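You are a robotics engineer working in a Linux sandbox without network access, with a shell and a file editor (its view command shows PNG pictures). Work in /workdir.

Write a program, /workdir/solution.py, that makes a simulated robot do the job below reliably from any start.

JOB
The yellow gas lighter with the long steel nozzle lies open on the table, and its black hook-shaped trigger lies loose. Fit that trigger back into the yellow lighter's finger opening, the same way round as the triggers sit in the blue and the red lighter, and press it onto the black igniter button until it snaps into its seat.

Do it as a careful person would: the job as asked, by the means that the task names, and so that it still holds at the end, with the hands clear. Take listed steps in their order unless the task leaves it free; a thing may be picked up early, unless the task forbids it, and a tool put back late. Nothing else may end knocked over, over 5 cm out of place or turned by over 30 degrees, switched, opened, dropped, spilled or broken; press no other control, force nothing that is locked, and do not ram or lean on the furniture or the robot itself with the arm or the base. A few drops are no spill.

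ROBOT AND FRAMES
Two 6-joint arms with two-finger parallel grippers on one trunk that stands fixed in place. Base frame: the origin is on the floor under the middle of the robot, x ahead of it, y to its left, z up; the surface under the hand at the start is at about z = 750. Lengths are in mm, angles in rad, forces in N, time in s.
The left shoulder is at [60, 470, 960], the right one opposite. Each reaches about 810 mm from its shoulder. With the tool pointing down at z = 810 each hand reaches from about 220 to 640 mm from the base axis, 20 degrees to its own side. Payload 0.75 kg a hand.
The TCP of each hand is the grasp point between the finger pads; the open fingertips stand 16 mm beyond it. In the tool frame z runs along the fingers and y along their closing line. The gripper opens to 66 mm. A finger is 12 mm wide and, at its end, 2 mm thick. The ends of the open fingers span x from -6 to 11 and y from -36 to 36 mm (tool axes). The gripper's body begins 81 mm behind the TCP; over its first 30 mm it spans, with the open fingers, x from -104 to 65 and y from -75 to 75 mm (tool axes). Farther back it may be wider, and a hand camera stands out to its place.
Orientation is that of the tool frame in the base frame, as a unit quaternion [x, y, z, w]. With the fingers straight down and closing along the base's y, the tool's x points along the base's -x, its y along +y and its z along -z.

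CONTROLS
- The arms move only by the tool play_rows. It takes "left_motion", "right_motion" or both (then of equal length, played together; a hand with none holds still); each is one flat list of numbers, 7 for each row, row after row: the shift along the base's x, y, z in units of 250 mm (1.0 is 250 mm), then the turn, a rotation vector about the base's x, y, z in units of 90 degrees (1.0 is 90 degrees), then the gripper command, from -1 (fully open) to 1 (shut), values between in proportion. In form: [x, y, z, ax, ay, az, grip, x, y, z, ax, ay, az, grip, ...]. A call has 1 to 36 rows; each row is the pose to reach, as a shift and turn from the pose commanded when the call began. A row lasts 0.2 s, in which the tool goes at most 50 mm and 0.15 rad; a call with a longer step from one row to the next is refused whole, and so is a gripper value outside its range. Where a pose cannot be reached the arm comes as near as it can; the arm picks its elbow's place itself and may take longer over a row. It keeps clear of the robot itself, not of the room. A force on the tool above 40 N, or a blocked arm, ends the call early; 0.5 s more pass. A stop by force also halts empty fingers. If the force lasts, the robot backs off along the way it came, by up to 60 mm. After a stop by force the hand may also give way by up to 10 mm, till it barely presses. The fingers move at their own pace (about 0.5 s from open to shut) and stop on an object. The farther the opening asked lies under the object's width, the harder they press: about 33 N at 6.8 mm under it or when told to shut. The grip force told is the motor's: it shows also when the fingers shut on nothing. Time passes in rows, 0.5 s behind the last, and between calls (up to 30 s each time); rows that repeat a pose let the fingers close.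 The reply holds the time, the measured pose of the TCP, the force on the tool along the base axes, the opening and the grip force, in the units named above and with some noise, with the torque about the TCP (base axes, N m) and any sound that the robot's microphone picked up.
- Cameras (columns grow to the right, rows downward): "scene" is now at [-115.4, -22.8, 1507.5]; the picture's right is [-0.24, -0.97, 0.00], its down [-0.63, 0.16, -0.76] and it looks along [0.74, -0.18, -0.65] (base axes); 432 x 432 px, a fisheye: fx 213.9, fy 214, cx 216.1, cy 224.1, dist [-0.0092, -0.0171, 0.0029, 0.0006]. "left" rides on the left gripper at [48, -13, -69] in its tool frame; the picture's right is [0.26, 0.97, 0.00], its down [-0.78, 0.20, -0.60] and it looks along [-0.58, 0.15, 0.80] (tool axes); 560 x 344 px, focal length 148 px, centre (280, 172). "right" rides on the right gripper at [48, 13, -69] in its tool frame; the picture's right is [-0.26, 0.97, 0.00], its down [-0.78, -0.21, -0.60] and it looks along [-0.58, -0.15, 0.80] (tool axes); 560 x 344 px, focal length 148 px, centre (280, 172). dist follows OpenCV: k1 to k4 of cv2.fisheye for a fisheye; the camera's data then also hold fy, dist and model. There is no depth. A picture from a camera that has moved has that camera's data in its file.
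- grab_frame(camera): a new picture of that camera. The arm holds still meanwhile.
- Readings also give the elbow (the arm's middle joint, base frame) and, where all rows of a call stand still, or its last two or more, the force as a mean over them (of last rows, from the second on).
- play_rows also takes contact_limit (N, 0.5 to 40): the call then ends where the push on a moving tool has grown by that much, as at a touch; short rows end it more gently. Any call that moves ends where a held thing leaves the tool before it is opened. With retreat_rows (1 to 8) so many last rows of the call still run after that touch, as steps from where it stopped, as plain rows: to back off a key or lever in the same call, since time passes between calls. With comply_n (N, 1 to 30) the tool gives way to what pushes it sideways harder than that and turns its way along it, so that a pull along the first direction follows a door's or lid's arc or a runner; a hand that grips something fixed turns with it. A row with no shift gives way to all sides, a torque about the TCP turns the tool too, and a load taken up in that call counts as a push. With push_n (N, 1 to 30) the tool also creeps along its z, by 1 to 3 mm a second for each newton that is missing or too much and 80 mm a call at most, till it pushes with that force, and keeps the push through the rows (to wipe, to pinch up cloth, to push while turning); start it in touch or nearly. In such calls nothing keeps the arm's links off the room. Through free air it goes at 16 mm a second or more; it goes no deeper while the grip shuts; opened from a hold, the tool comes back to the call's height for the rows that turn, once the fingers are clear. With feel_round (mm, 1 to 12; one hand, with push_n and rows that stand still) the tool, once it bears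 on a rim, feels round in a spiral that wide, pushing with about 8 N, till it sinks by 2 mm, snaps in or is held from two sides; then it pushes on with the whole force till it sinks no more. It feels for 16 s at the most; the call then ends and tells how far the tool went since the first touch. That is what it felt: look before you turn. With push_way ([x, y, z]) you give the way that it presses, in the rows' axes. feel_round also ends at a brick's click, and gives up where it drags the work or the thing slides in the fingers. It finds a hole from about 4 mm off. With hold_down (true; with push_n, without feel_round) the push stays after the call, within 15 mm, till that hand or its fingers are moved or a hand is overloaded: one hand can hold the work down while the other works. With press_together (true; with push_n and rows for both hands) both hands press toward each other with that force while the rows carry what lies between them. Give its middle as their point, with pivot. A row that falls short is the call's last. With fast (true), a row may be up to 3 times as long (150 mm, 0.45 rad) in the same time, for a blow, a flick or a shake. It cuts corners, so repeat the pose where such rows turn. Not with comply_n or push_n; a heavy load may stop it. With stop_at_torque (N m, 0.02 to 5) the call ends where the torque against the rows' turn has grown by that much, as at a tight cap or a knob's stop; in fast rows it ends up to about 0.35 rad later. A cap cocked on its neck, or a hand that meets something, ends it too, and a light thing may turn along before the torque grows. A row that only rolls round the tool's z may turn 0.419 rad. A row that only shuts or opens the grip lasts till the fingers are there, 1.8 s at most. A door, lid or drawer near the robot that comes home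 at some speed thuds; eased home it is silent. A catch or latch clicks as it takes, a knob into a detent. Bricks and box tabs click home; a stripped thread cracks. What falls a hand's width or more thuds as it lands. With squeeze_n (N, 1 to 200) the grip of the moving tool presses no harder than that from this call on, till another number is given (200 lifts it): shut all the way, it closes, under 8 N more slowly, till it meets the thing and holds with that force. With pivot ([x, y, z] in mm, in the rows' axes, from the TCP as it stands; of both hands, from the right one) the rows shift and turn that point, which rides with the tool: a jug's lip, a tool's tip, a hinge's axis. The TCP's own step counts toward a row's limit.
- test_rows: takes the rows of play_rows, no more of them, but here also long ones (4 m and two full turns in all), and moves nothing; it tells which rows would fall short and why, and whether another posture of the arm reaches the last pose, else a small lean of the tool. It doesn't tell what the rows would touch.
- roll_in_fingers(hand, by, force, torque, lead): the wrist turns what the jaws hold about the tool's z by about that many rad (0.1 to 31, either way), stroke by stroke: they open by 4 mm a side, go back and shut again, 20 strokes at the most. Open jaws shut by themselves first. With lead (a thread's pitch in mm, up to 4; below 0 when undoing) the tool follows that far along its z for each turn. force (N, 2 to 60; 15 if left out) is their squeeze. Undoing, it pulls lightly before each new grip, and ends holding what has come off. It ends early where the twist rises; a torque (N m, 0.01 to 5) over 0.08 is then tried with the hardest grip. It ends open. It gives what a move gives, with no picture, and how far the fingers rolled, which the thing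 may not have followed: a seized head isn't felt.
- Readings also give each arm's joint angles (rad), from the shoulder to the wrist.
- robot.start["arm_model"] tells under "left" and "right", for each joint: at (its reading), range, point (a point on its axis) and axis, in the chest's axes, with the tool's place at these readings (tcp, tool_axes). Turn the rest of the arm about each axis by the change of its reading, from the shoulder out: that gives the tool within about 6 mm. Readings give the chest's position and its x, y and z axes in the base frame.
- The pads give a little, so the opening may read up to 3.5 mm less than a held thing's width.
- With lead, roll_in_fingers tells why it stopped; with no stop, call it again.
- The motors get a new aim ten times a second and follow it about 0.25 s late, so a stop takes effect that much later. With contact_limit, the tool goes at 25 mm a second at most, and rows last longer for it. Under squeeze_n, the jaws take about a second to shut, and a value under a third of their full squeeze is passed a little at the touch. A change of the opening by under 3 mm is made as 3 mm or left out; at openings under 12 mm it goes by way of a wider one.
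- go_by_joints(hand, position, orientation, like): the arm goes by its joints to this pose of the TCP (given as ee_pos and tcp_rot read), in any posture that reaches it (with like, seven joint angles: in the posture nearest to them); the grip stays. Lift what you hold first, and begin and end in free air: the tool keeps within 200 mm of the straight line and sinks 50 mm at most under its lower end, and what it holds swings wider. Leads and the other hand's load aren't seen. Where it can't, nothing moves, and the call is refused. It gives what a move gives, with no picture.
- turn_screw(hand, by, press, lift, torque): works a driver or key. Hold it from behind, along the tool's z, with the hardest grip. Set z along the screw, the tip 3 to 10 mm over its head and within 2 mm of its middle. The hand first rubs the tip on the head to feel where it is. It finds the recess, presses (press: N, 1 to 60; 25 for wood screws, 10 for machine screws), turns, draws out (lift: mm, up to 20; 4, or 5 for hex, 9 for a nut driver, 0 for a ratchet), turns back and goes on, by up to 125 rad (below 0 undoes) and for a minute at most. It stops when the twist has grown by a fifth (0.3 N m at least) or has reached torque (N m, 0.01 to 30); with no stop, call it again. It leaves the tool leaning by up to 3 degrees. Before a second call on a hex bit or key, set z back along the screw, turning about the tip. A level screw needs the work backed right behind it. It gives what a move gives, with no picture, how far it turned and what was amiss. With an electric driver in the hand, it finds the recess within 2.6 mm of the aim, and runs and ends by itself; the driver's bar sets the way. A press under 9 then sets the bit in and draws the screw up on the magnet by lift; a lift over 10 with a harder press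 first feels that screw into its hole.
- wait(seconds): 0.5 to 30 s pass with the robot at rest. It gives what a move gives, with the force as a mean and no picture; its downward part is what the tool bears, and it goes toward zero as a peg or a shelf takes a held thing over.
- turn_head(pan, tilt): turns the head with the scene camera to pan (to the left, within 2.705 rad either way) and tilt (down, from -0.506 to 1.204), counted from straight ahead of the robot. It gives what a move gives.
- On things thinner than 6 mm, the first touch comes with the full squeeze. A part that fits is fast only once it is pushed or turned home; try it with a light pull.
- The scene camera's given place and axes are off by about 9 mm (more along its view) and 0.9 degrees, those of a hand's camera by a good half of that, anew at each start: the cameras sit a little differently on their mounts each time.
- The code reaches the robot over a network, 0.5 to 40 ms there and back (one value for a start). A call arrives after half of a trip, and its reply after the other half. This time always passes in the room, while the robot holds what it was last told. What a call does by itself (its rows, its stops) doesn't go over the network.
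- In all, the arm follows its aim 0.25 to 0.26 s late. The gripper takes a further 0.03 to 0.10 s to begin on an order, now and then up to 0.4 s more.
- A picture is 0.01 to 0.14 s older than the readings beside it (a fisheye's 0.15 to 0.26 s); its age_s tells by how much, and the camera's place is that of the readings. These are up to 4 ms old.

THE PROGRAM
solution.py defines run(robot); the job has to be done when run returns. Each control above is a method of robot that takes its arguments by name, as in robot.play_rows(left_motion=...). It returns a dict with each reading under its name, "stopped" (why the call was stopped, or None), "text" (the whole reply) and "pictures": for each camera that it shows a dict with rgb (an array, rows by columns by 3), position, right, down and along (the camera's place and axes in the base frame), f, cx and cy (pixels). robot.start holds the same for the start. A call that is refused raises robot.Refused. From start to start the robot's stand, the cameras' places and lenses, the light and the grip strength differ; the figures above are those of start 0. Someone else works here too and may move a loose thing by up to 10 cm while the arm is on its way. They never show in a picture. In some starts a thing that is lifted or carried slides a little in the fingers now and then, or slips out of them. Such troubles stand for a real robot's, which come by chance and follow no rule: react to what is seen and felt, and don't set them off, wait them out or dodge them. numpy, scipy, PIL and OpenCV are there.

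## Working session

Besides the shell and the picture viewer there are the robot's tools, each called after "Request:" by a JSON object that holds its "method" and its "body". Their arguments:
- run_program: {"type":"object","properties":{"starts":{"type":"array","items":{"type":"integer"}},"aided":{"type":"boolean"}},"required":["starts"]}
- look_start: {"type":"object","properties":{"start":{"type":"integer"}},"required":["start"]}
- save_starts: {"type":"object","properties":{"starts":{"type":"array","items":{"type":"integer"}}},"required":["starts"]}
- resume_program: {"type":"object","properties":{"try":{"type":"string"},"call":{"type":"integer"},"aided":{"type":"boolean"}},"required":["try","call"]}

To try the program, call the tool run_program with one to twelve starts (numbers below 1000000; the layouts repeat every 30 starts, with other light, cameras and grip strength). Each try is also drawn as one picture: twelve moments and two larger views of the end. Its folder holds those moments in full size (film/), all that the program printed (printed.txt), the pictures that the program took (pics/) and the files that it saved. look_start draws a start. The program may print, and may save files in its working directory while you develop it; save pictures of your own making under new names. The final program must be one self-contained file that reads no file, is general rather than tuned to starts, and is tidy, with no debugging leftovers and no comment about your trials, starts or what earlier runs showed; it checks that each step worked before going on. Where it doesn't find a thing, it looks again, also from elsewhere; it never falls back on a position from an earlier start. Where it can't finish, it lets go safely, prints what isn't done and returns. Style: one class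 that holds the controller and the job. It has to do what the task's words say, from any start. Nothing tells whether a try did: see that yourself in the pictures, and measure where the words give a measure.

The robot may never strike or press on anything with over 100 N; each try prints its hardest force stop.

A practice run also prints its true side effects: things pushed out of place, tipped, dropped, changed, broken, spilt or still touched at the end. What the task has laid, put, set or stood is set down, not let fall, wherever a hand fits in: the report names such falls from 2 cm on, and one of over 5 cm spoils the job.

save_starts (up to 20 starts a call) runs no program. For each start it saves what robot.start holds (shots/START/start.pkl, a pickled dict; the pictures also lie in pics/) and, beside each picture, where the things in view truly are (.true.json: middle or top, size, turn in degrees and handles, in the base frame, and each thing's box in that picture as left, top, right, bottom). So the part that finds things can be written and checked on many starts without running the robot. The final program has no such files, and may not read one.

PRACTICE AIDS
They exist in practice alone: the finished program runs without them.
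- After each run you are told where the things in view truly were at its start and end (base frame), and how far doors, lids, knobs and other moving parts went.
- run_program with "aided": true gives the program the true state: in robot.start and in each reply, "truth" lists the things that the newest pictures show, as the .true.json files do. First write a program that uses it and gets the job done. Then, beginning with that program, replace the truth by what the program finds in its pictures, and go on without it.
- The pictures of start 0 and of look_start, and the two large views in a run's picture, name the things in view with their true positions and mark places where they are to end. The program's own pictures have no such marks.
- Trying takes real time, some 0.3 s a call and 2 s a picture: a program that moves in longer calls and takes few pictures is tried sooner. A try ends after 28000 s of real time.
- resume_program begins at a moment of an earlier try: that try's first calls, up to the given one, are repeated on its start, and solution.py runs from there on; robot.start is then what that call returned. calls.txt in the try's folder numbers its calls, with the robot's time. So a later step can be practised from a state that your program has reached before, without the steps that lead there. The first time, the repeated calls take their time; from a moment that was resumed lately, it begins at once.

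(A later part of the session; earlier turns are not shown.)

View /workdir/runs/068_start207/film.png

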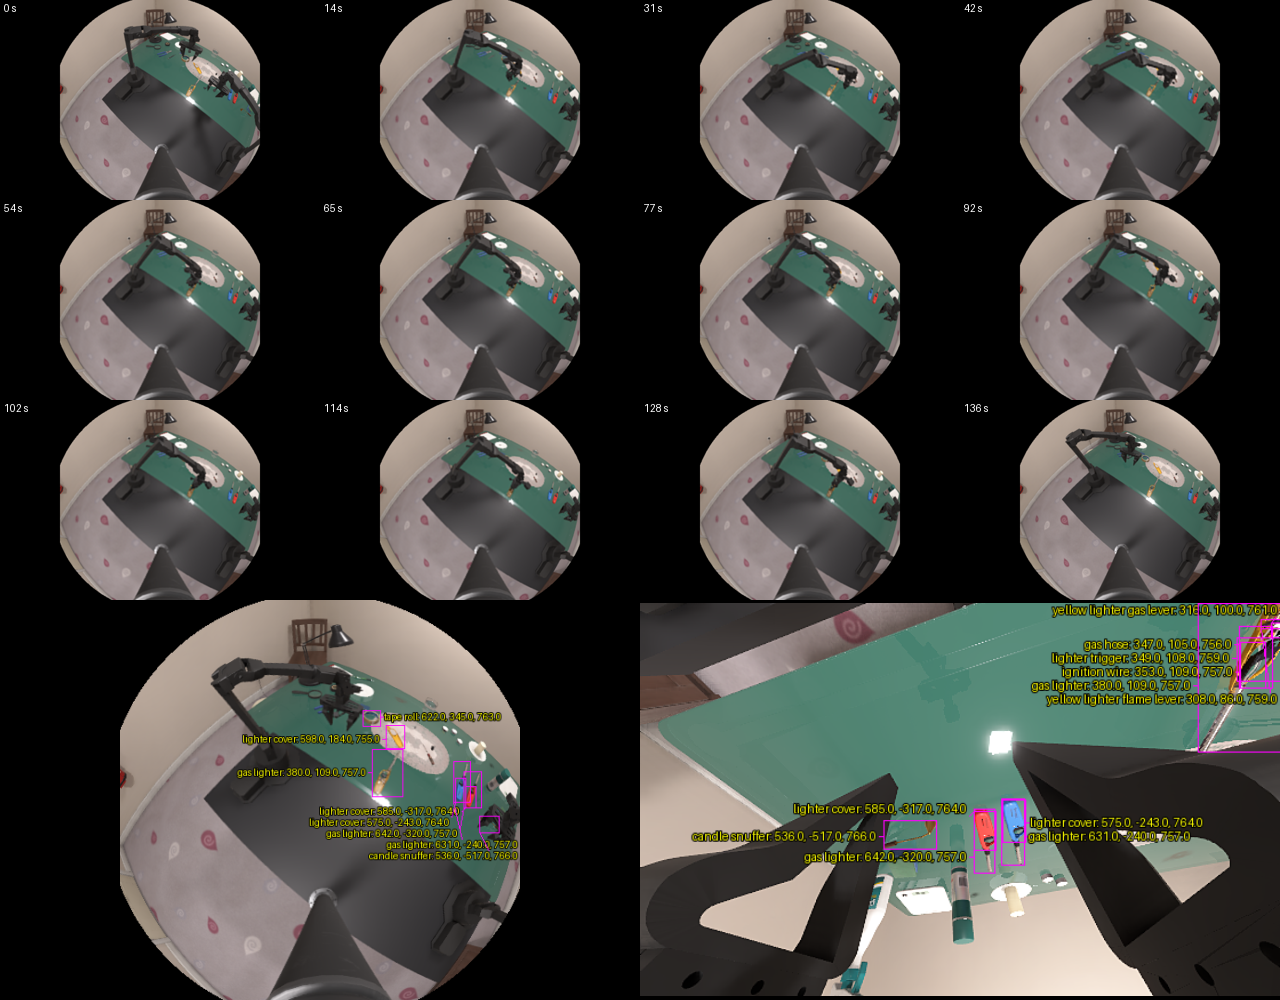

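```bash
cd /workdir; sed -n 1,520p solution.py
```

```text
"""Fit the loose trigger into the open yellow gas lighter and press it into its seat.

The hands' cameras find the lighter and the trigger by laying models of their edges on the
picture. One hand lays the trigger into the finger opening, then a hand presses it until the
snap is heard. After a setback the job goes on from what is then seen.

Lengths are in mm and angles in rad. Poses are 4 x 4 matrices. The pose of a hand is
that of the point between its fingertips, with the tool's axes.
"""
from itertools import product

import cv2
import numpy as np
from scipy.ndimage import gaussian_filter1d, map_coordinates
from scipy.spatial.transform import Rotation


def turn(vector):
    return Rotation.from_rotvec(vector).as_matrix()


def rotvec(matrix):
    return Rotation.from_matrix(matrix).as_rotvec()


def frame(position=(0, 0, 0), rotation=np.eye(3)):
    pose = np.eye(4)
    pose[:3, :3], pose[:3, 3] = rotation, position
    return pose


def shift(x=0, y=0, z=0):
    return frame((x, y, z))


def spin(x=0, y=0, z=0):
    """A turn by a rotation vector in degrees."""
    return frame(rotation=turn(np.radians([x, y, z])))


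def inv(pose):
    return frame(-pose[:3, :3].T @ pose[:3, 3], pose[:3, :3].T)


def apply(pose, points):
    return np.asarray(points, float) @ pose[:3, :3].T + pose[:3, 3]


def coords(pose):
    return np.r_[pose[:3, 3], rotvec(pose[:3, :3])]


def gap(start, goal):
    """Shift and turn, along the base axes, that lead from one pose to another."""
    return np.r_[goal[:3, 3] - start[:3, 3], rotvec(goal[:3, :3] @ start[:3, :3].T)]


def advance(pose, step):
    return frame(pose[:3, 3] + step[:3], turn(step[3:]) @ pose[:3, :3])


def unit(vectors):
    return vectors / (np.linalg.norm(vectors, axis=-1, keepdims=True) + 1e-12)


def size(vector):
    return float(np.linalg.norm(vector))


# The robot.
HANDS = ("left", "right")
TABLE = 750.0
TIP = shift(3.3, 0, 16.6)  # fingertips in the tool frame
DOWN = spin(y=180)
OPEN = 66.0
JOINTS = [0, 1, 3, 4, 5, 6]
SHOULDER, ROLL = 1, 5
WITHOUT_SHOULDER = (1, 0, 1, 1, 1, 1)
PLAY = np.array([2.8, 23.0, 6.0, 2.6, 3.2, 3.8]) * 1e-3  # lead that overcomes a joint's friction
SOFTNESS = np.array([1, 1, 1, 6, 6, 6])  # how the joints give under the same torque
PARKING = {"left": (290, 330, 940), "right": (290, -330, 940)}
LOOKOUTS = {hand: [(x, y * side, 900) for y in (60, 220) for x in (380, 280)] for hand, side in zip(HANDS, (1, -1))}
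CARRYING = 30.0  # height of the fingertips over the table while they hold the trigger
ATTEMPTS = 8
FOCAL, CENTRE, PICTURE = 148.2, np.array([279.5, 171.5]), (344, 560)
MOUNT = {
    hand: frame((44.6, -12.6 * side, -86.4), turn(rotvec(
        [[0.2563 * side, -0.7759, -0.5765], [0.9666, 0.2055 * side, 0.1532 * side], [0, -0.5965, 0.8026]])))
    for hand, side in zip(HANDS, (1, -1))
}
FINGER_NEAR, FINGER_FAR = np.array([5.11, 0.2, 0.09]), np.array([-5.08, 0.21, -0.13])
NEAR_RISE, FAR_RISE = np.array([0.206, 0.422, -1]), np.array([-0.343, 0.089, -1])
FINGER_PARTS = (
    [FINGER_NEAR, FINGER_FAR, FINGER_FAR + 80 * FAR_RISE, FINGER_NEAR + 48 * NEAR_RISE, (15, 7.3, -48)],
    [(14, 7, -48), (14, 20, -48), (16, 29, -52), (17, 34, -60), (17, 36, -70), (17, 46, -88), (-32, 46, -88), (-32, 7.5, -85)],
)

# Weights of red, green, blue and clipped brightness that rise from a thing to its surroundings.
YELLOW, BLACK, FINGER = (-1, 1, 0, 0), (-0.45, 1, 0, 0), (0, 0, 0, 1)
DARK_PART, LIGHT_PART, WHITE_PART = (0.7, 0.3, 0, 0), (-0.7, -0.3, 0, 0), (0, 0, -1, 0)

# Shapes are upright walls: (corners counter-clockwise, closed, foot, top, colour).
# The lighter's frame lies on the table under its middle, with x toward the nozzle.
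LIGHTER_RIM = [
    ([(-134.6, -2.6), (-135.4, -8.2), (-135.4, -14.1), (-133.4, -18.8), (-129.6, -21.4), (-124, -22.4),
      (-112, -22.9), (-98, -22.7), (-81, -21.7)], False, 5.7, 9, YELLOW),
    ([(-70, -20.7), (-58, -20.8), (-46, -20.7), (-34.1, -19.8), (-22, -18.5), (-9.9, -16.9), (-0.7, -15.5),
      (0.6, -12.8), (2, -12.3), (13, -12.1)], False, 7.1, 8.6, YELLOW),
    ([(13, 1.9), (-2.4, 2), (-5.4, 3.1), (-7.8, 8.1), (-10.3, 13.4), (-14.3, 17.5), (-18.9, 20), (-25, 21.5),
      (-31.8, 21.8), (-44.2, 21.4), (-57.8, 20.2), (-74.1, 18.3), (-90.1, 16.5), (-106, 13.9), (-120.2, 10.9),
      (-130.4, 8.2), (-133.9, 5.3), (-135.4, 0)], False, 7.7, 9.2, YELLOW),
    ([(22, -10.3), (90, -9.8)], False, 8.9, 9.9, YELLOW),
    ([(90, 0.2), (22, 0)], False, 7.8, 10.8, YELLOW),
]
FINGER_OPENING = [
    ([(-48.7, 16.9), (-45.6, 18), (-36, 18.3), (-27.3, 18.4), (-21.6, 17.3), (-17.1, 15), (-13.4, 11.1)],
     False, 7.1, 9.3, YELLOW),
    ([(-51.6, 8.8), (-50.8, 12.8), (-49.4, 16.4)], False, 2.7, 4.7, YELLOW),
    ([(-14.8, -6), (-24.9, -7.5), (-35.5, -9.2), (-41.8, -9.3), (-45.9, -8.2)], False, 1.4, 4.8, YELLOW),
]
LIGHTER_PARTS = [
    ([(-73.6, -19.5), (-73.7, -13.5)], False, 9, 12, DARK_PART),
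    ([(-76.2, -14), (-76.3, -20)], False, 9, 11.3, DARK_PART),
    ([(-76.9, -6), (-76.7, -12)], False, 9, 13.6, DARK_PART),
    ([(-75.5, 8.5), (-75.4, 2.5)], False, 11, 14, DARK_PART),
    ([(-65.6, 1.1), (-72.4, -6.2), (-72.5, -11.5)], False, 11, 13.4, WHITE_PART),
    ([(-69.1, -6.9), (-64.5, -2.5)], False, 12.1, 13.2, WHITE_PART),
    ([(-58.1, -6), (-59.3, -3.8), (-62, -3.6), (-63.5, -5.6), (-62.1, -8.4), (-59.1, -8.2), (-58.1, -6)],
     False, 11.2, 12.5, LIGHT_PART),
]
# The trigger's frame lies at half its height, with x from the stubs toward the blade's end.
TRIGGER_WALLS = [
    ([(-11.5, 11.3), (-12.6, 7.1), (-12.7, 2.8), (-12.2, -2.6), (-10.1, -6.2), (-7.7, -9.9), (5, -9.9), (0.9, -5.5),
      (-0.5, -1.9), (-1.3, 3.7), (-0.9, 10.7), (-2.9, 11.9)], True, -2.8, 2.8, BLACK),
    ([(-3.4, 11.3), (-0.9, 9.7), (0.4, 13.6), (-0.5, 14.5), (-1.7, 14.1)], True, -2.4, 2.4, BLACK),
    ([(-7.7, -9.9), (-7.7, -12.6), (19.4, -12.5), (19.5, -10.1)], True, -3.3, 3.3, BLACK),
    ([(-22.7, -0.2), (-22.8, -3.7), (-10.4, -3.7), (-10.4, -0.1)], True, -1.8, 1.8, BLACK),
    ([(-16.9, 3.7), (-16.9, 1.4), (-12, 1.4), (-12, 3.8)], True, -1.8, 1.8, BLACK),
]
TRIGGER_REST = 4.0  # height of its frame when it lies on the table
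HOOK = shift(-6.2, 10.3)  # where it is gripped
BESIDE = shift(0, -70, TRIGGER_REST)  # a handy place for the trigger, in the lighter's frame
SEAT = shift(-32.1, 1.1, 9.0) @ spin(z=-5.5)  # the fitted trigger in the lighter's frame


def pointing(point, side, lean):
    """A hand with its fingertips at a point, closing along x and leaning about x, its camera on one side of y."""
    return shift(*point) @ spin(x=lean) @ spin(z=-90 * side) @ DOWN


def holding(side, lean):
    """The hand in the trigger's frame, across the free end of the hook, which stands over the finger opening."""
    return HOOK @ spin(z=-8) @ pointing((0, lean / 15, abs(lean) / 15 - 1.5), side, lean)


def pressing(side, lean):
    """The hand in the trigger's frame, on the root of its blade, where a press keeps it level."""
    return pointing((-3.5, -9.8 + np.clip(lean, -5, 4), 2.8 + abs(lean) / 12), side, lean)


def edge_table(rows, solids=()):
    rows = np.array(rows)
    return dict(point=rows[:, :3], along=rows[:, 3:6], face1=rows[:, 6:9], face2=rows[:, 9:12],
                colour=rows[:, 12:], solids=solids)


def wall_edges(walls, pitch):
    """Points on the edges of walls, each with its direction and the two faces that meet in it."""
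    rows = []
    for corners, closed, foot, top, colour in walls:
        corners = np.array(corners, float)
        normals = []
        for a, b in zip(corners, np.roll(corners, -1, 0) if closed else corners[1:]):
            along = unit(b - a)
            normals.append(np.array([along[1], -along[0], 0]))
            count = max(1, round(size(b - a) / pitch))
            for share in (np.arange(count) + 0.5) / count:
                for z, cap in ((foot, -1), (top, 1)):
                    rows.append(np.r_[a + share * (b - a), z, along, 0, normals[-1], 0, 0, cap, colour])
        for i in range(len(normals) if closed else 0):
            if np.cross(normals[i - 1], normals[i])[2] > 0.3:
                for z in np.linspace(foot, top, 5)[1:-1]:
                    rows.append(np.r_[corners[i], z, 0, 0, 1, normals[i - 1], normals[i], colour])
    return edge_table(rows, [(np.array(c, float), foot, top) for c, closed, foot, top, _ in walls if closed])


def finger_edges(width):
    lines = ((FINGER_NEAR, NEAR_RISE, np.linspace(3, 42, 20), (1, 0, 0.206), (0, 1, 0.422)),
             (FINGER_NEAR, FINGER_FAR - FINGER_NEAR, np.linspace(0.25, 0.75, 4), (0, -1, 0), (0, 0, 1)),
             (FINGER_FAR, FAR_RISE, np.linspace(3, 62, 24), (0, -1, -0.089), (-1, 0, 0.343)))
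    rows = []
    for side in (-1, 1):
        for corner, along, places, face1, face2 in lines:
            for place in places:
                parts = np.array([corner + place * along + (0, width / 2, 0), unit(along), face1, face2])
                rows.append(np.r_[(parts * (1, side, 1)).ravel(), FINGER])
    return edge_table(rows)


RIM = wall_edges(LIGHTER_RIM, 1.5)
LIGHTER = wall_edges(LIGHTER_RIM + FINGER_OPENING + LIGHTER_PARTS, 1.5)
TRIGGER = wall_edges(TRIGGER_WALLS, 0.8)


def project(points):
    return points[..., :2] / np.maximum(points[..., 2:], 1e-3) * FOCAL + CENTRE


def silhouette(model, pose, scale=1):
    """Mask of the model's solids at a pose in the camera's frame."""
    mask = np.zeros((PICTURE[0] * scale, PICTURE[1] * scale), np.uint8)
    for corners, foot, top in model["solids"]:
        low, high = (project(apply(pose, np.c_[corners, np.full(len(corners), z)])) for z in (foot, top))
        sides = [np.array([low[i - 1], low[i], high[i], high[i - 1]]) for i in range(len(corners))]
        for face in [low, high] + sides:
            fine = np.clip((face + 0.5) * scale - 0.5, -1e4, 1e4) * 16
            cv2.fillPoly(mask, [np.round(fine).astype(np.int32)], 1, shift=4)
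    return mask


def finger_mask(mount, width):
    mask = np.zeros(PICTURE, np.uint8)
    for part in FINGER_PARTS:
        for side in (-1, 1):
            corners = (np.array(part) + (0, width / 2, 0)) * (1, side, 1)
            pixels = np.clip(project(apply(inv(mount), corners)), -3000, 3000)
            cv2.fillConvexPoly(mask, cv2.convexHull(np.round(pixels).astype(np.int32)), 1)
    return cv2.dilate(mask, np.ones((5, 5)))


def sample(mask, pixels):
    index = np.round(pixels).astype(int).clip(0, np.array(mask.shape[1::-1]) - 1)
    return mask[index[..., 1], index[..., 0]]


def outline(model, pose, hidden):
    """The model's visible outline: indices of its points, their pixels and outward normals."""
    eye = inv(pose)[:3, 3] - model["point"]
    index = np.flatnonzero((eye * model["face1"]).sum(1) * (eye * model["face2"]).sum(1) < 0)
    points = model["point"][index]
    seen = apply(pose, points)
    pixels = project(seen)
    along = project(apply(pose, points + 0.01 * model["along"][index])) - pixels
    outward = project(apply(pose, points + 0.01 * (model["face1"] + model["face2"])[index])) - pixels
    normals = unit(along[:, ::-1] * (1, -1))
    normals *= np.sign((normals * outward).sum(1))[:, None]
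    keep = (seen[:, 2] > 10) & (np.abs(pixels - CENTRE) < CENTRE - 3).all(1) & (sample(hidden, pixels) == 0)
    if model["solids"]:
        mask = silhouette(model, pose, 4)
        for distance in (0.5, 1.2, 2):
            keep &= sample(mask, (pixels + distance * normals + 0.5) * 4 - 0.5) == 0
    return index[keep], pixels[keep], normals[keep]


def find_edges(image, pixels, normals, colours, reach):
    """Offset along each normal to the steepest rise of the weighted colour, and that steepness."""
    steps = np.arange(-reach - 1, reach + 1.01, 0.25)
    rays = pixels[:, None] + steps[:, None] * normals[:, None]
    profile = sum(colours[:, k, None] * map_coordinates(image[..., k], [rays[..., 1], rays[..., 0]], order=1, mode="nearest")
                  for k in range(4))
    slope = 4 * gaussian_filter1d(profile, 2.5, axis=1, order=1)
    rows = np.arange(len(pixels))
    peak = 4 + (slope[:, 4:-4] * (1 - 0.3 * (steps[4:-4] / reach) ** 2)).argmax(1)
    for _ in range(2):
        uphill = slope[rows[:, None], peak[:, None] + (0, -1, 1)].argmax(1).choose((0, -1, 1))
        peak = np.clip(peak + uphill, 1, len(steps) - 2)
    before, at, after = (slope[rows, peak + k] for k in (-1, 0, 1))
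    return steps[peak] + 0.25 * np.clip(0.5 * (before - after) / np.minimum(before - 2 * at + after, -1e-9), -1, 1), at


def fit(image, hidden, model, prior, spread, reaches, pose=None, pivot=np.eye(4)):
    """Pose of a model in the camera's frame that lays its outline on the picture's edges.

    spread is the prior's uncertainty (mm and degrees) about the pivot, in the model's axes.
    Also returns the share and the number of outline points that lie on an edge.
    """
    pose = prior if pose is None else pose
    stiffness = 1 / np.r_[spread[:3], np.radians(spread[3:])] ** 2
    for reach in list(reaches) + [None]:
        index, pixels, normals = outline(model, pose, hidden)
        if len(index) < 10:
            return pose, 0.0, 0
        offsets, slopes = find_edges(image, pixels, normals, model["colour"][index], reach or 2)
        if reach is None:
            depths = apply(pose, model["point"][index])[:, 2]
            good = (slopes > 4) & (np.abs(offsets) < 0.7 * np.clip(FOCAL / depths, 1, 1.6))
            return pose, good.mean(), int(good.sum())
        points = apply(inv(pivot), model["point"][index])
        jacobian = np.array([((project(apply(pose @ pivot @ advance(np.eye(4), step), points)) - pixels) * normals).sum(1)
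                             for step in 1e-5 * np.eye(6)]).T / 1e-5
        weights = (slopes > 4) / (1 + (4 * offsets / reach) ** 2) / max(0.5, reach / 4) ** 2
        drift = coords(inv(prior @ pivot) @ pose @ pivot)
        step = np.linalg.solve(jacobian.T @ (jacobian * weights[:, None]) + np.diag(stiffness),
                               jacobian.T @ (weights * offsets) - stiffness * drift)
        pose = pose @ pivot @ advance(np.eye(4), step) @ inv(pivot)


def channels(rgb):
    rgb = np.asarray(rgb, np.float32)
    return np.dstack([rgb, np.minimum(rgb.max(2), 140)])


def find_mount(image, hand, width):
    """Place of a hand's camera, from the edges of its open fingers."""
    eye = MOUNT[hand]
    pose, share, _ = fit(image, np.zeros(PICTURE, np.uint8), finger_edges(width), inv(eye), (4.5, 3, 4.5, 0.3, 0.3, 0.3),
                         (35, 25, 12, 6, 3, 2, 2), pivot=frame(eye[:3, 3]))
    return inv(pose), share


def plan_view(layer, hidden, eye, height, pitch):
    """A layer of the picture laid on the plane at this height above the table, and the corner of that map."""
    corner = eye[:2, 3] + eye[:2, 2] * (eye[2, 3] - TABLE) * 0.5
    radius = np.clip(1.6 * (eye[2, 3] - TABLE), 200, 420)
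    corner = corner - radius
    x, y = np.meshgrid(*(start + np.arange(0, 2 * radius, pitch) for start in corner))
    seen = apply(inv(eye), np.dstack([x, y, np.full_like(x, TABLE + height)]))
    pixels = project(seen).astype(np.float32)
    valid = (seen[..., 2] > 10) & (np.abs(pixels - CENTRE) < CENTRE).all(2) & (sample(hidden, pixels) == 0)
    plan = cv2.remap(layer.astype(np.float32), pixels[..., 0], pixels[..., 1], cv2.INTER_LINEAR)
    return np.where(valid, plan, 0).astype(np.float32), corner


def candidates(layer, hidden, eye, shape, height, pitch, count=3):
    """Poses on the table at which a shape fits the bright parts of a layer best.

    shape is a list of (polygon, filled), drawn in order about its own origin.
    """
    plan, corner = plan_view(layer, hidden, eye, height, pitch)
    half = int(max(np.linalg.norm(polygon, axis=1).max() for polygon, _ in shape) / pitch) + 6
    yaws = np.arange(0, 360, 7.5)
    best, best_yaw = np.full(plan.shape, -1, np.float32), np.zeros(plan.shape)
    for yaw in yaws:
        inside = np.zeros((2 * half + 1, 2 * half + 1), np.uint8)
        for polygon, filled in shape:
            corners = np.array(polygon) @ spin(z=yaw)[:2, :2].T / pitch + half
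            cv2.fillPoly(inside, [np.round(corners * 16).astype(np.int32)], 255 * filled, cv2.LINE_AA, 4)
        inside = inside / np.float32(255)
        around = cv2.dilate(inside, np.ones((7, 7))) - inside
        score = cv2.filter2D(plan, -1, inside / inside.sum() - around / around.sum(), borderType=cv2.BORDER_CONSTANT)
        best_yaw[score > best] = yaw
        best = np.maximum(best, score)
    found = []
    for _ in range(count):
        row, column = np.unravel_index(best.argmax(), best.shape)
        if best[row, column] < 0.25:
            break
        found.append(shift(*(corner + pitch * np.array([column, row])), TABLE) @ spin(z=best_yaw[row, column]))
        cv2.circle(best, (int(column), int(row)), half // 2, -1, -1)
    return found


def darkness(image):
    level = image @ np.float32(BLACK) + 0.5 * np.ptp(image[..., :3], axis=2)
    return np.clip(2.0 - 2.5 * level / np.percentile(level, 75), 0, 1)


def yellowness(image):
    red, green, blue = image[..., 0], image[..., 1], image[..., 2]
    return np.clip(6 * (green - blue) / (red + 20) - 0.5, 0, 1) * (red > green)


LIGHTER_MIDDLE = shift(-62, 0, 0)
LIGHTER_SHAPE = [(np.vstack([wall[0] for wall in walls]) - LIGHTER_MIDDLE[:2, 3], filled)
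                 for walls, filled in ((LIGHTER_RIM[:3], True), (FINGER_OPENING[::-1], False))]
TRIGGER_SHAPE = [(np.array(wall[0]), True) for wall in TRIGGER_WALLS]
LIGHTER_PIVOT = shift(-40, 0, 9)
YELLOW_SPOTS = [(-40, -15, 5), (-30, -14, 5), (-22, -13, 5), (-62, 15, 6), (-70, 14, 6), (-80, 13, 6)]
IGNITER_SPOTS = [(-64, 5.5, 11), (-68, 5.5, 11), (-72, 5.5, 11)]


def fit_lighter(image, hidden, eye, guess):
    """The lighter's pose near a guess and the number of edge points that bear it out, or None."""
    prior = inv(eye) @ guess
    pose, _, _ = fit(image, hidden, RIM, prior, (10, 10, 4, 0.5, 0.5, 5), (10, 7, 5, 4), pivot=LIGHTER_PIVOT)
    pose, share, count = fit(image, hidden, LIGHTER, prior, (10, 10, 10, 2.3, 2.3, 4), (6, 5, 4, 3, 2, 2, 1.5),
                             pose, LIGHTER_PIVOT)
    return (eye @ pose, count) if share > 0.7 and count > 80 else None


def is_open_lighter(image, hidden, eye, lighter):
    """Whether a thing of the lighter's shape is yellow and shows the black igniter, unlike the loose cover."""
    yellow, igniter = (project(apply(inv(eye) @ lighter, spots)) for spots in (YELLOW_SPOTS, IGNITER_SPOTS))
    in_view = (np.abs(igniter - CENTRE) < CENTRE).all() and not sample(hidden, igniter).any()
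    return in_view and np.sort(sample(yellowness(image), yellow))[-3] > 0.5 and sample(darkness(image), igniter).mean() > 0.3


def fit_trigger(image, hidden, eye, guess, spread=(6, 6, 6, 2, 2, 8), least=0.87, pivot=np.eye(4), reaches=(4, 3)):
    """The trigger's pose near a guess and the number of edge points that bear it out, or None."""
    pose, share, count = fit(image, hidden, TRIGGER, inv(eye) @ guess, spread, (*reaches, 3, 2, 2, 1.5, 1.5), pivot=pivot)
    return (eye @ pose, count) if share > least and count > 100 * least else None


def is_loose(image, eye, trigger):
    """Whether a trigger lies by itself, and not in the blue or the red lighter."""
    around = [(x, y, 0) for x in range(-36, 37, 4) for y in range(-24, 25, 4)]
    red, green, blue, _ = sample(image, project(apply(inv(eye) @ trigger, around))).T
    return np.mean((blue > 1.25 * green + 8) | (red > 1.8 * green + 8)) < 0.1


def best(fits):
    return max(filter(None, fits), key=lambda found: found[1], default=(None, 0))[0]


def find_lighter(image, hidden, eye):
    fits = (fit_lighter(image, hidden, eye, place @ inv(LIGHTER_MIDDLE))
            for place in candidates(yellowness(image), hidden, eye, LIGHTER_SHAPE, 7, 3))
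    return best(found for found in fits if found and is_open_lighter(image, hidden, eye, found[0]))


def find_trigger(image, hidden, eye):
    fits = (fit_trigger(image, hidden, eye, place @ shift(z=TRIGGER_REST))
            for place in candidates(darkness(image), hidden, eye, TRIGGER_SHAPE, 5, 1.3))
    return best(found for found in fits if found and is_loose(image, eye, found[0]))


def find_laid_trigger(image, hidden, eye, lighter):
    """The trigger's pose where it lies in or over the lighter's finger opening, or None."""
    def over_opening(pose):
        return (np.abs((inv(lighter @ SEAT) @ pose)[:2, 3]) < (35, 22)).all()

    guesses = [lighter @ SEAT @ shift(x, y) for x, y in ((0, 0), (4, 0), (-4, 0), (0, 4), (0, -4))]
    for place in candidates(darkness(image), hidden, eye, TRIGGER_SHAPE, lighter[2, 3] - TABLE + 12, 1.3):
        x, y, *_, yaw = coords(inv(lighter) @ place)
        guesses.append(lighter @ shift(x, y, SEAT[2, 3]) @ spin(z=np.degrees(yaw)))
    fits = (fit_trigger(image, hidden, eye, guess @ shift(z=1) @ spin(y=6), (4, 4, 0.4, 2.5, 5, 10), 0.55, reaches=(6, 5, 4, 3))
            for guess in filter(over_opening, guesses))
    return best(found for found in fits if found and over_opening(found[0]))


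def is_at_seat(trigger, across, turned):
    """Whether a pose in the lighter's frame, if there is one, lies this near the seat."""
    miss = None if trigger is None else coords(inv(SEAT) @ trigger)
    return miss is not None and size(miss[:2]) < across and abs(miss[5]) < turned


def levelled(trigger):
    """A pose in the lighter's frame, laid level about the hook and so high that gripping fingers just clear the rim."""
    x, y, _ = (trigger @ HOOK)[:3, 3]
    return shift(x, y, 10.5) @ spin(z=np.degrees(np.arctan2(trigger[1, 0], trigger[0, 0]))) @ inv(HOOK)


class Setback(Exception):
    """A step didn't work; the job goes on from what is then seen."""


class TriggerFitter:
    """The controller of both arms and the job."""

    def __init__(self, robot):
        self.robot = robot
        self.state = dict(robot.start)
        self.chain = {hand: self.read_chain(robot.start, hand) for hand in HANDS}
        self.mount = {}
        self.stretch = {hand: 1.0 for hand in HANDS}  # the trigger's true distance from a camera over the seen one
        self.opening = {hand: OPEN for hand in HANDS}
        self.lead = {hand: np.zeros(6) for hand in HANDS}  # how far each joint's aim is ahead of the joint
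        self.lighter = self.trigger = None  # poses, as last seen
        self.held = None  # the trigger in the frame of the hand that holds it
        self.home = None  # its place on the table
        self.grasp = None  # the hand's stance to it at the last pick
        self.presses = 0  # since it was last put in
        self.snapped = False

    # Kinematics

    @staticmethod
    def read_chain(start, hand):
        model = start["arm_model"][hand]
        chest = frame(start["chest position"], turn(rotvec(np.transpose(start["chest axes"]))))
        return dict(at=np.array(model["at"])[JOINTS], range=np.array(model["range"])[JOINTS],
                    point=apply(chest, np.array(model["point"])[JOINTS]),
                    axis=unit(np.array(model["axis"])[JOINTS] @ chest[:3, :3].T),
                    tip=chest @ frame(model["tcp"], turn(rotvec(np.transpose(model["tool_axes"])))) @ TIP)

    def forward(self, hand, angles):
        """The hand's pose and its Jacobian at these joint angles."""
        chain, link = self.chain[hand], np.eye(4)
        axes, points = np.zeros((6, 3)), np.zeros((6, 3))
        for i, rotation in enumerate(turn(chain["axis"] * (angles - chain["at"])[:, None])):
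            axes[i], points[i] = link[:3, :3] @ chain["axis"][i], apply(link, chain["point"][i])
            link = link @ frame(chain["point"][i] - rotation @ chain["point"][i], rotation)
        pose = link @ chain["tip"]
        return pose, np.vstack([np.cross(axes, pose[:3, 3] - points).T, axes.T])

    def inverse(self, hand, goal, angles, free=(1, 1, 1, 1, 1, 1)):
        """Joint angles for a pose, and what they leave of the way. Where it can't be had, the place comes first."""
        weights = np.repeat([1, 10], 3)
        low, high = (self.chain[hand]["range"] + (0.04, -0.04)).T
        free = np.array(free)
        for _ in range(60):
            pose, jacobian = self.forward(hand, angles)
            miss = gap(pose, goal)
            pull = jacobian.T @ (miss * weights ** 2)
            usable = free * ~((angles <= low) & (pull < 0) | (angles >= high) & (pull > 0))
            jacobian = jacobian * weights[:, None] * usable
            step = np.linalg.solve(jacobian.T @ jacobian + (4 + size(miss * weights) ** 2) * np.eye(6), pull * usable)
            before, angles = angles, np.clip(angles + step / max(1, np.abs(step).max() / 0.3), low, high)
            if size(angles - before) < 1e-5:
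                break
        return angles, miss

    def posture(self, hand, goal):
        """Joint angles for a pose far from the present one, and what they leave of the way."""
        angles, tool = self.chain[hand]["at"].copy(), self.chain[hand]["tip"]
        twist = Rotation.from_matrix(tool[:3, :3].T @ goal[:3, :3]).as_euler("xyz")[2]
        angles, _ = self.inverse(hand, goal @ spin(z=-np.degrees(twist)), angles)
        sense = np.sign(self.chain[hand]["axis"][ROLL] @ tool[:3, 2])
        angles[ROLL] = (angles[ROLL] + sense * twist + np.pi) % (2 * np.pi) - np.pi
        return self.inverse(hand, goal, angles)

    def strain(self, hand, goal):
        """Zero where a pose is reached with room to spare in every joint."""
        angles, miss = self.posture(hand, goal)
        room = np.abs(self.chain[hand]["range"] - angles[:, None]).min(1)
        return size(miss * np.repeat([1, 60], 3)) + 100 * np.maximum(0.25 - room, 0).sum()

    def pose(self, hand):
        return frame(self.state[hand + "_ee_pos"], Rotation.from_quat(self.state[hand + "_tcp_rot"]).as_matrix()) @ TIP
```

```bash
cd /workdir; sed -n 520,980p solution.py
```

```text
    def angles(self, hand):
        """Joint angles, refined by the finer reading of the hand's place."""
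        angles = np.array(self.state[hand + "_joint angles"])[JOINTS]
        pose, jacobian = self.forward(hand, angles)
        weights = 1 / np.array([0.1] * 3 + [7e-4] * 3)
        system = np.vstack([jacobian * weights[:, None], np.eye(6) / 6e-4])
        return angles + np.linalg.lstsq(system, np.r_[gap(pose, self.pose(hand)) * weights, np.zeros(6)], rcond=None)[0]

    def width(self, hand):
        return self.state[hand + "_grip_width"]

    def force(self, hand):
        return np.array(self.state[hand + "_ft_force"])

    # Motion

    def note(self, reply):
        self.state.update(reply)
        self.snapped |= "snap" in str(reply.get("heard"))
        return reply

    def aim(self, hand, aims):
        """Play rows through these joint aims, of which the first is the present one."""
        tools = [self.forward(hand, aims[0])[0] @ inv(TIP)]
        for here, there in zip(aims, aims[1:]):
            way = gap(tools[-1], self.forward(hand, there)[0] @ inv(TIP))
            count = 1 + int(max(size(way[:3]) / 47, size(way[3:]) / 0.145))
            tools += [self.forward(hand, aim)[0] @ inv(TIP) for aim in np.linspace(here, there, count + 1)[1:]]
        rows = [np.r_[gap(tools[0], tool) / np.repeat([250, np.pi / 2], 3), 1 - 2 * self.opening[hand] / OPEN]
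                for tool in tools[1:] + tools[-1:]]
        reply = self.note(self.robot.play_rows(**{hand + "_motion": np.ravel(rows).tolist()}))
        if reply["stopped"]:
            self.lead[hand] = np.zeros(6)
            raise Setback(f"the {hand} arm was {reply['stopped']}")

    def play(self, hand, path):
        """Take the joints along a path, aiming far enough ahead to overcome their friction.

        The aim of a joint that is to rest is eased back, so that it doesn't creep on.
        """
        start = self.angles(hand)
        lead, way = self.lead[hand], np.zeros(6)
        aims = [start + lead]
        resting = np.abs(np.array(path) - start).max(0) < 4e-4
        for here, there in zip([start] + path, path):
            moving = np.abs(there - here) > 2e-4
            way = np.where(moving & ~resting, np.sign(there - here), way)
            needed = np.where(resting, np.clip(lead, -0.4 * PLAY, 0.4 * PLAY), np.where(lead * way < PLAY, way * PLAY, lead))
            if abs(needed - lead)[SHOULDER] > PLAY[SHOULDER]:
                aims.append(here + needed)
            lead = needed
            aims.append(there + lead)
        self.aim(hand, aims)
        end = self.angles(hand)
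        slid = ((end - start) * way > 1.5e-3) | (np.abs(np.array(path) - start).max(0) > 3 * PLAY)
        self.lead[hand] = np.where(slid, way * PLAY, np.clip(aims[-1] - end, -3 * PLAY, 3 * PLAY))

    def move(self, hand, goal, pace=20):
        """Move the fingertips on a straight line, by pace mm a row."""
        start, first = self.pose(hand), self.angles(hand)
        way = gap(start, goal)
        last, _ = self.inverse(hand, goal, first) if size(way[3:]) < 0.2 else self.posture(hand, goal)
        count = int(np.ceil(max(size(way[:3]) / pace, np.abs(last - first).sum() / 0.11, 1)))
        path = []
        for share in np.arange(1, count) / count:
            angles = first + share * (last - first)
            between = frame(start[:3, 3] + share * way[:3], self.forward(hand, angles)[0][:3, :3])
            path.append(self.inverse(hand, between, angles)[0])
        path.append(last)
        for k in range(0, count, 26):
            self.play(hand, path[k:k + 26])

    def creep(self, hand, offset):
        """Shift the fingertips a little, slowly. The shoulder, which sticks most, rests; the hand tips instead."""
        first = self.angles(hand)
        last, _ = self.inverse(hand, shift(*offset) @ self.pose(hand), first, WITHOUT_SHOULDER)
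        self.play(hand, list(np.linspace(first, last, 2 + int(size(offset) / 3))[1:]))

    def raised(self, hand, angles, height):
        """Angles that lift the fingertips, with every joint but the shoulder clearly turned."""
        goal = shift(z=height) @ self.forward(hand, angles)[0]
        return self.inverse(hand, goal, angles + (0.014, 0, 0, 0, 0, 0.025), (0, 0, 1, 1, 1, 0))[0]

    def poise(self, hand, goal, height):
        """Stop above a pose, with the shoulder already as that pose needs it."""
        angles, _ = self.inverse(hand, goal, self.angles(hand))
        self.move(hand, self.forward(hand, self.raised(hand, angles, height))[0], 6)

    def land(self, hand, locate, across, height):
        """Come down on a pose, which locate gives from a new picture, until it is met within these tolerances.

        Each time the hand first lifts a little, so that its joints stop slowly and from the same side.
        """
        goal = locate()
        for slack in np.linspace(1, 1.5, 8):
            landed, _ = self.inverse(hand, goal, self.angles(hand), WITHOUT_SHOULDER)
            lifted = self.raised(hand, landed, 10)
            self.play(hand, [lifted, *np.linspace(lifted, landed, 5)])
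            goal = locate()
            miss = gap(self.pose(hand), goal)[:3]
            if size(miss[:2]) < across * slack and abs(miss[2]) < height * slack:
                return
            goal = shift(*-np.clip(0.4 * miss, -0.8, 0.8)) @ goal
        raise Setback(f"the {hand} hand doesn't come to rest where it should")

    def bear(self, hand, way, depth):
        """Press harder along a way by aiming this much deeper, or ease off.

        Each joint gets its share of the load, so that the fingertips aren't pushed aside.
        """
        angles = self.angles(hand)
        levers = way @ self.forward(hand, angles)[1][:3]
        step = depth * SOFTNESS * levers / (SOFTNESS @ levers ** 2)
        self.aim(hand, angles + self.lead[hand] + np.linspace(0, step, 3 + int(abs(depth) / 8)))
        self.lead[hand] = self.lead[hand] + step

    def grip(self, hand, opening):
        self.opening[hand] = opening
        self.aim(hand, [self.angles(hand)] * 3)

    def rise(self, hand, height):
        """Lift the fingertips straight up until they are at least this high over the table."""
        missing = TABLE + height - self.pose(hand)[2, 3]
        if missing > 5:
            self.move(hand, shift(z=missing) @ self.pose(hand), 10)

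    def travel(self, hand, goal):
        """A long move over everything on the table, with the other hand out of the way."""
        other = HANDS[hand == "left"]
        self.park(other)
        self.rise(hand, 60)
        self.move(hand, shift(z=max(TABLE + 85 - goal[2, 3], 0)) @ goal)
        self.move(hand, goal, 10)

    def park(self, hand):
        if size(self.pose(hand)[:3, 3] - PARKING[hand]) > 50:
            self.rise(hand, 80)
            self.move(hand, frame(PARKING[hand], DOWN[:3, :3]))

    def touch(self, hand, down, expected):
        """Set the fingertips lightly on something that is expected this far below them."""
        start, first = self.pose(hand), self.angles(hand)
        lead = self.lead[hand]
        for depth in expected + np.array([6, 10, 14]):
            aim = self.inverse(hand, shift(*depth * down) @ start, first, WITHOUT_SHOULDER)[0] + lead
            self.aim(hand, np.linspace(self.angles(hand) + self.lead[hand], aim, 6))
            self.lead[hand] = aim - self.angles(hand)
            if depth - gap(start, self.pose(hand))[:3] @ down > 4.5:
                return
        raise Setback("the fingers felt nothing where they should")

    # Seeing

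    def picture(self, hand):
        return channels(self.note(self.robot.grab_frame(camera=hand))["pictures"][hand]["rgb"])

    def look(self, hand):
        """A new picture, what the hand hides in it and the camera's pose."""
        return self.picture(hand), finger_mask(self.mount[hand], self.width(hand)), self.pose(hand) @ self.mount[hand]

    def calibrate(self, hand):
        """Find how the hand's camera sits on its mount, from the open fingers in its picture."""
        for place in [None] + LOOKOUTS[hand]:
            self.visit(hand, place)
            mount, share = find_mount(self.picture(hand), hand, self.width(hand))
            if share > 0.75:
                self.mount[hand] = mount
                return
        raise Setback(f"the {hand} camera doesn't show its fingers")

    def visit(self, hand, place):
        if place is not None:
            self.travel(hand, frame(place, DOWN[:3, :3]))

    def search(self, find, name):
        """Look for a thing from where the hands are, then from above each part of the table."""
        for places in [(None, None)] + list(zip(*LOOKOUTS.values())):
            for hand, place in zip(HANDS, places):
                self.visit(hand, place)
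                found = find(*self.look(hand))
                if found is not None:
                    return found
        raise Setback(f"the {name} is nowhere to be seen")

    @staticmethod
    def follow(view, guess, fit_near, find, name):
        """A thing's pose in a new view: near its last one, else anywhere."""
        found = best([fit_near(*view, guess)])
        found = find(*view) if found is None else found
        if found is None:
            raise Setback(f"the {name} is no longer where it was")
        return found

    def seat(self):
        return self.lighter @ SEAT

    def see_lighter(self, view, limit=12):
        """Update the lighter's pose and return its seat, which may have moved by this much."""
        before, self.lighter = self.seat(), self.follow(view, self.lighter, fit_lighter, find_lighter, "lighter")
        if size(gap(before, self.seat())[:3]) > limit:
            raise Setback("the lighter has moved")
        return self.seat()

    def see_trigger(self, hand, limit):
        """Update the loose trigger's pose, which may have moved by this much."""
        view = self.look(hand)
        before, self.trigger = self.trigger, self.follow(view, self.trigger, fit_trigger, find_trigger, "trigger")
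        self.trigger[:3, 3] += (self.stretch[hand] - 1) * gap(view[2], self.trigger)[:3]
        if size(gap(before, self.trigger)[:3]) > limit:
            raise Setback("the trigger has moved")
        return self.trigger

    def see_held(self, hand):
        """Update the trigger's place in the fingers. Returns the view, with the trigger hidden in it."""
        image, hidden, eye = self.look(hand)
        found = fit_trigger(image, hidden, eye, self.pose(hand) @ self.held, (1.5, 1.5, 0.2, 4, 1, 4), 0.4, shift(-6.3, 8, 1))
        if found is None or not 8.5 < self.width(hand) < 14.5:
            raise Setback("the trigger isn't held as it should be")
        self.held = inv(self.pose(hand)) @ found[0]
        return image, hidden | cv2.dilate(silhouette(TRIGGER, inv(eye) @ found[0]), np.ones((5, 5))), eye

    def see_laid(self, hand):
        """The trigger's pose in the lighter's frame if it lies on the lighter, else None."""
        view = self.look(hand)
        self.see_lighter(view, 40)
        found = find_laid_trigger(*view, self.lighter)
        return None if found is None else inv(self.lighter) @ found

    # The job

    def choose(self, stance, best_side, places):
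        """The hand and its stance to the trigger that reach these places of the trigger best, and how awkward that is.

        A lean toward the hook's end counts double, because it leaves the fingers less to hold.
        """
        def awkwardness(hand, side, lean):
            strain = sum(self.strain(hand, place @ stance(side, lean)) for place in places)
            return strain + max(lean / 2, -lean) + 6 * (side != best_side)

        least, hand, side, lean = min((awkwardness(*option), *option) for option in product(HANDS, (1, -1), range(-30, 31, 5)))
        return hand, stance(side, lean), least

    def hover(self, hand, stance):
        """Bring a hand over the seat and see from close by how the trigger lies there, if it does."""
        if size(gap(self.pose(hand), self.seat())[:2]) > 40:
            self.travel(hand, self.seat() @ stance @ shift(z=-100))
            self.see_lighter(self.look(hand), 60)
        self.travel(hand, self.seat() @ stance @ shift(z=-50))
        return self.see_laid(hand)

    def feel_table(self, hand):
        """Rest the fingertips on the table beside the trigger, and learn from that how far away it truly is."""
        def clearance():
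            tips = apply(self.pose(hand), [(x, y * self.width(hand) / 2, 0) for x in (-5, 5) for y in (-1, 1)])
            return apply(inv(self.trigger), tips)[:, 2].min() + TRIGGER_REST

        self.touch(hand, -self.trigger[:3, 2], clearance())
        self.see_trigger(hand, 6)
        if abs(clearance()) > 6:
            raise Setback("the fingers didn't reach the table beside the trigger")
        self.stretch[hand] *= 1 - clearance() / (inv(self.trigger) @ self.pose(hand) @ self.mount[hand])[2, 3]

    def straddle_on_table(self, hand, stance):
        """Bring the open fingers down on both sides of the hook of the trigger on the table."""
        self.travel(hand, self.trigger @ stance @ shift(z=-60))
        self.grip(hand, 30)
        self.move(hand, self.see_trigger(hand, 40) @ shift(z=35) @ stance, 8)
        self.poise(hand, self.see_trigger(hand, 12) @ stance, 20)
        self.land(hand, lambda: self.see_trigger(hand, 8) @ shift(z=7) @ stance, 2.2, 3)
        self.feel_table(hand)
        self.land(hand, lambda: self.see_trigger(hand, 8) @ stance, 1.1, 1.1)
        self.home = self.trigger

    def straddle_on_lighter(self, hand, stance, laid):
        """The same for a trigger that lies at this pose in the lighter's frame."""
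        def locate(height):
            self.see_lighter(self.look(hand), 6)
            self.trigger = self.lighter @ levelled(laid)
            return self.trigger @ shift(z=height) @ stance

        self.grip(hand, 20)
        self.move(hand, locate(30), 8)
        self.poise(hand, locate(0), 20)
        self.land(hand, lambda: locate(8), 1.5, 2.5)
        self.land(hand, lambda: locate(0), 1.3, 1.1)

    def pick(self, hand, stance):
        """Grip the trigger's hook, which lies between the fingers, and lift it."""
        self.held, self.grasp = inv(self.pose(hand)) @ self.trigger, stance
        self.grip(hand, 0)
        self.see_held(hand)
        self.creep(hand, (0, 0, 12))
        self.rise(hand, CARRYING)
        self.see_held(hand)

    def release(self, hand):
        self.grip(hand, 17)
        self.held = None
        self.creep(hand, (0, 0, 14))

    def insert(self, hand, stance):
        """Carry the trigger over the opening, lower it into the mouth of its seat and let go."""
        def goal(seat, place):
            """The hand's pose that brings the trigger, as it is held, to a place in the seat's frame."""
            slant = coords(stance @ self.held)
            if size(slant[3:5]) > 0.14:
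                raise Setback("the trigger has tipped in the fingers")
            level = frame(self.held[:3, 3], stance[:3, :3].T @ turn((0, 0, slant[5])))
            return seat @ shift(*place) @ inv(level)

        def locate(place, limit=12):
            return goal(self.see_lighter(self.see_held(hand), limit), place)

        def lower(place):
            """Whether the trigger got down to this place."""
            for _ in range(3):
                self.creep(hand, gap(self.pose(hand), goal(self.seat(), place))[:3] * (0.5, 0.5, 1))
                miss = gap(goal(self.seat(), place), self.pose(hand))
                if miss[2] < 1:
                    return size(miss[:2]) < 2
            return False

        self.rise(hand, CARRYING)
        self.move(hand, goal(self.seat(), (0, 0, CARRYING - 6)), 10)
        self.poise(hand, locate((0, 0, 5), 30), 17)
        for aside in (-0.7, -1, -0.7):  # the long stub has to pass beside the igniter button
            self.land(hand, lambda: locate((0, aside, 8)), 0.9, 1.5)
            if lower((0, aside, 2)):
                break
        self.release(hand)

    def bring_beside(self):
        """Lay the trigger beside the lighter, unless it lies there already."""
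        place = self.lighter @ BESIDE
        if size(gap(self.trigger, place)[[0, 1, 5]] * (1, 1, 60)) > 35:
            hand, stance, _ = self.choose(holding, -1, [self.trigger, place])
            self.straddle_on_table(hand, stance)
            self.pick(hand, stance)
            self.home = shift(z=gap(place, self.home)[2]) @ place
            self.withdraw()
            self.trigger = self.search(find_trigger, "trigger")

    def fit_in(self, laid):
        """Take the trigger from the table, or from where it lies askew on the lighter, and put it into the opening."""
        if laid is None:
            self.trigger = self.search(find_trigger, "trigger")
            hand, stance, awkwardness = self.choose(holding, -1, [self.trigger, self.seat()])
            if awkwardness > 12:
                self.bring_beside()
                hand, stance, _ = self.choose(holding, -1, [self.trigger, self.seat()])
            self.hover(hand, stance)
            self.straddle_on_table(hand, stance)
        else:
            hand, stance, _ = self.choose(holding, -1, [self.lighter @ levelled(laid), self.seat(), self.home])
            closer = self.hover(hand, stance)
            self.straddle_on_lighter(hand, stance, laid if closer is None else closer)
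        self.pick(hand, stance)
        self.presses = 0
        if not self.succeeds(2, lambda: self.insert(hand, stance)):
            raise Setback("the trigger couldn't be put into the opening")

    def bear_till_snap(self, hand, down):
        """Press harder and harder until a snap is heard or 34 N are reached, then ease off."""
        depth = 0
        while not self.snapped and depth < 64 and self.force(hand) @ -down < 34:
            self.bear(hand, down, 4)
            depth += 4
        self.bear(hand, down, -depth)

    def press(self, hand, stance):
        """Set the fingertips on the trigger and press it into its seat."""
        self.grip(hand, 4)
        self.move(hand, self.seat() @ shift(z=30) @ stance, 8)
        self.poise(hand, self.see_lighter(self.look(hand)) @ stance, 19)
        self.land(hand, lambda: self.see_lighter(self.look(hand)) @ shift(z=7.5) @ stance, 1.2, 2)
        down = -self.lighter[:3, 2]
        self.presses += 1
        height = (inv(self.seat()) @ self.pose(hand) @ inv(stance))[2, 3]
        self.creep(hand, down * (height - 0.8))
        self.succeeds(1, lambda: self.bear_till_snap(hand, down))
        self.creep(hand, (0, 0, 14))
        self.rise(hand, 50)
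        self.grip(hand, 40)
        if not self.snapped:
            raise Setback("the trigger didn't snap in")

    def attempt(self):
        """Do what is left of the job, going by what is seen."""
        for hand in HANDS:
            if hand not in self.mount:
                self.calibrate(hand)
        self.lighter = self.search(find_lighter, "yellow lighter")
        presser = self.choose(pressing, 1, [self.seat()])[:2]
        if not self.snapped:
            laid = None if self.home is None else self.hover(*presser)
            ready = is_at_seat(laid, 1.3, 0.08) if self.presses else is_at_seat(laid, 2.8, 0.14)
            if self.presses > 1 or not ready:
                self.fit_in(laid)
                if not is_at_seat(self.hover(*presser), 2.8, 0.14):
                    raise Setback("the trigger doesn't lie on its seat")
        if not self.snapped:
            self.press(*presser)
        laid = self.hover(*presser)
        if not is_at_seat(laid, 2, 0.1):
            self.snapped = laid is None or is_at_seat(laid, 4, 0.2)
            raise Setback("the trigger isn't seen in its seat")

    def put_back(self, hand):
        """Set the held trigger down at its place on the table."""
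        goal = self.home @ self.grasp
        self.rise(hand, CARRYING)
        self.move(hand, shift(z=CARRYING - 2) @ goal, 10)
        self.poise(hand, goal, 8)
        self.touch(hand, np.array([0, 0, -1]), gap(goal, self.pose(hand))[2])

    def withdraw(self):
        """Put back what a hand still holds, then lift and open both."""
        for hand in HANDS:
            if self.held is not None and self.opening[hand] == 0:
                if self.width(hand) > 3:
                    self.succeeds(3, lambda: self.put_back(hand))
                self.release(hand)
            self.rise(hand, 70)
            if self.opening[hand] != OPEN:
                self.grip(hand, OPEN)

    def stand_back(self):
        self.withdraw()
        for hand in HANDS:
            self.park(hand)

    def succeeds(self, tries, *steps):
        """Whether these steps all go through in one of so many tries."""
        for _ in range(tries):
            try:
                for step in steps:
                    step()
                return True
            except (Setback, self.robot.Refused) as error:
                print(f"Setback: {error}")
        return False

    def run(self):
        done = self.succeeds(ATTEMPTS, self.withdraw, self.attempt)
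        clear = self.succeeds(3, self.stand_back)
        if done:
            print("The trigger has snapped into its seat.")
        elif self.snapped:
            print("Not done: a snap was heard, but the trigger couldn't be seen in its seat.")
        else:
            print("Not done: the trigger hasn't snapped into its seat.")
        if not clear:
            print("Not done: the hands couldn't be drawn back.")


def run(robot):
    TriggerFitter(robot).run()
```

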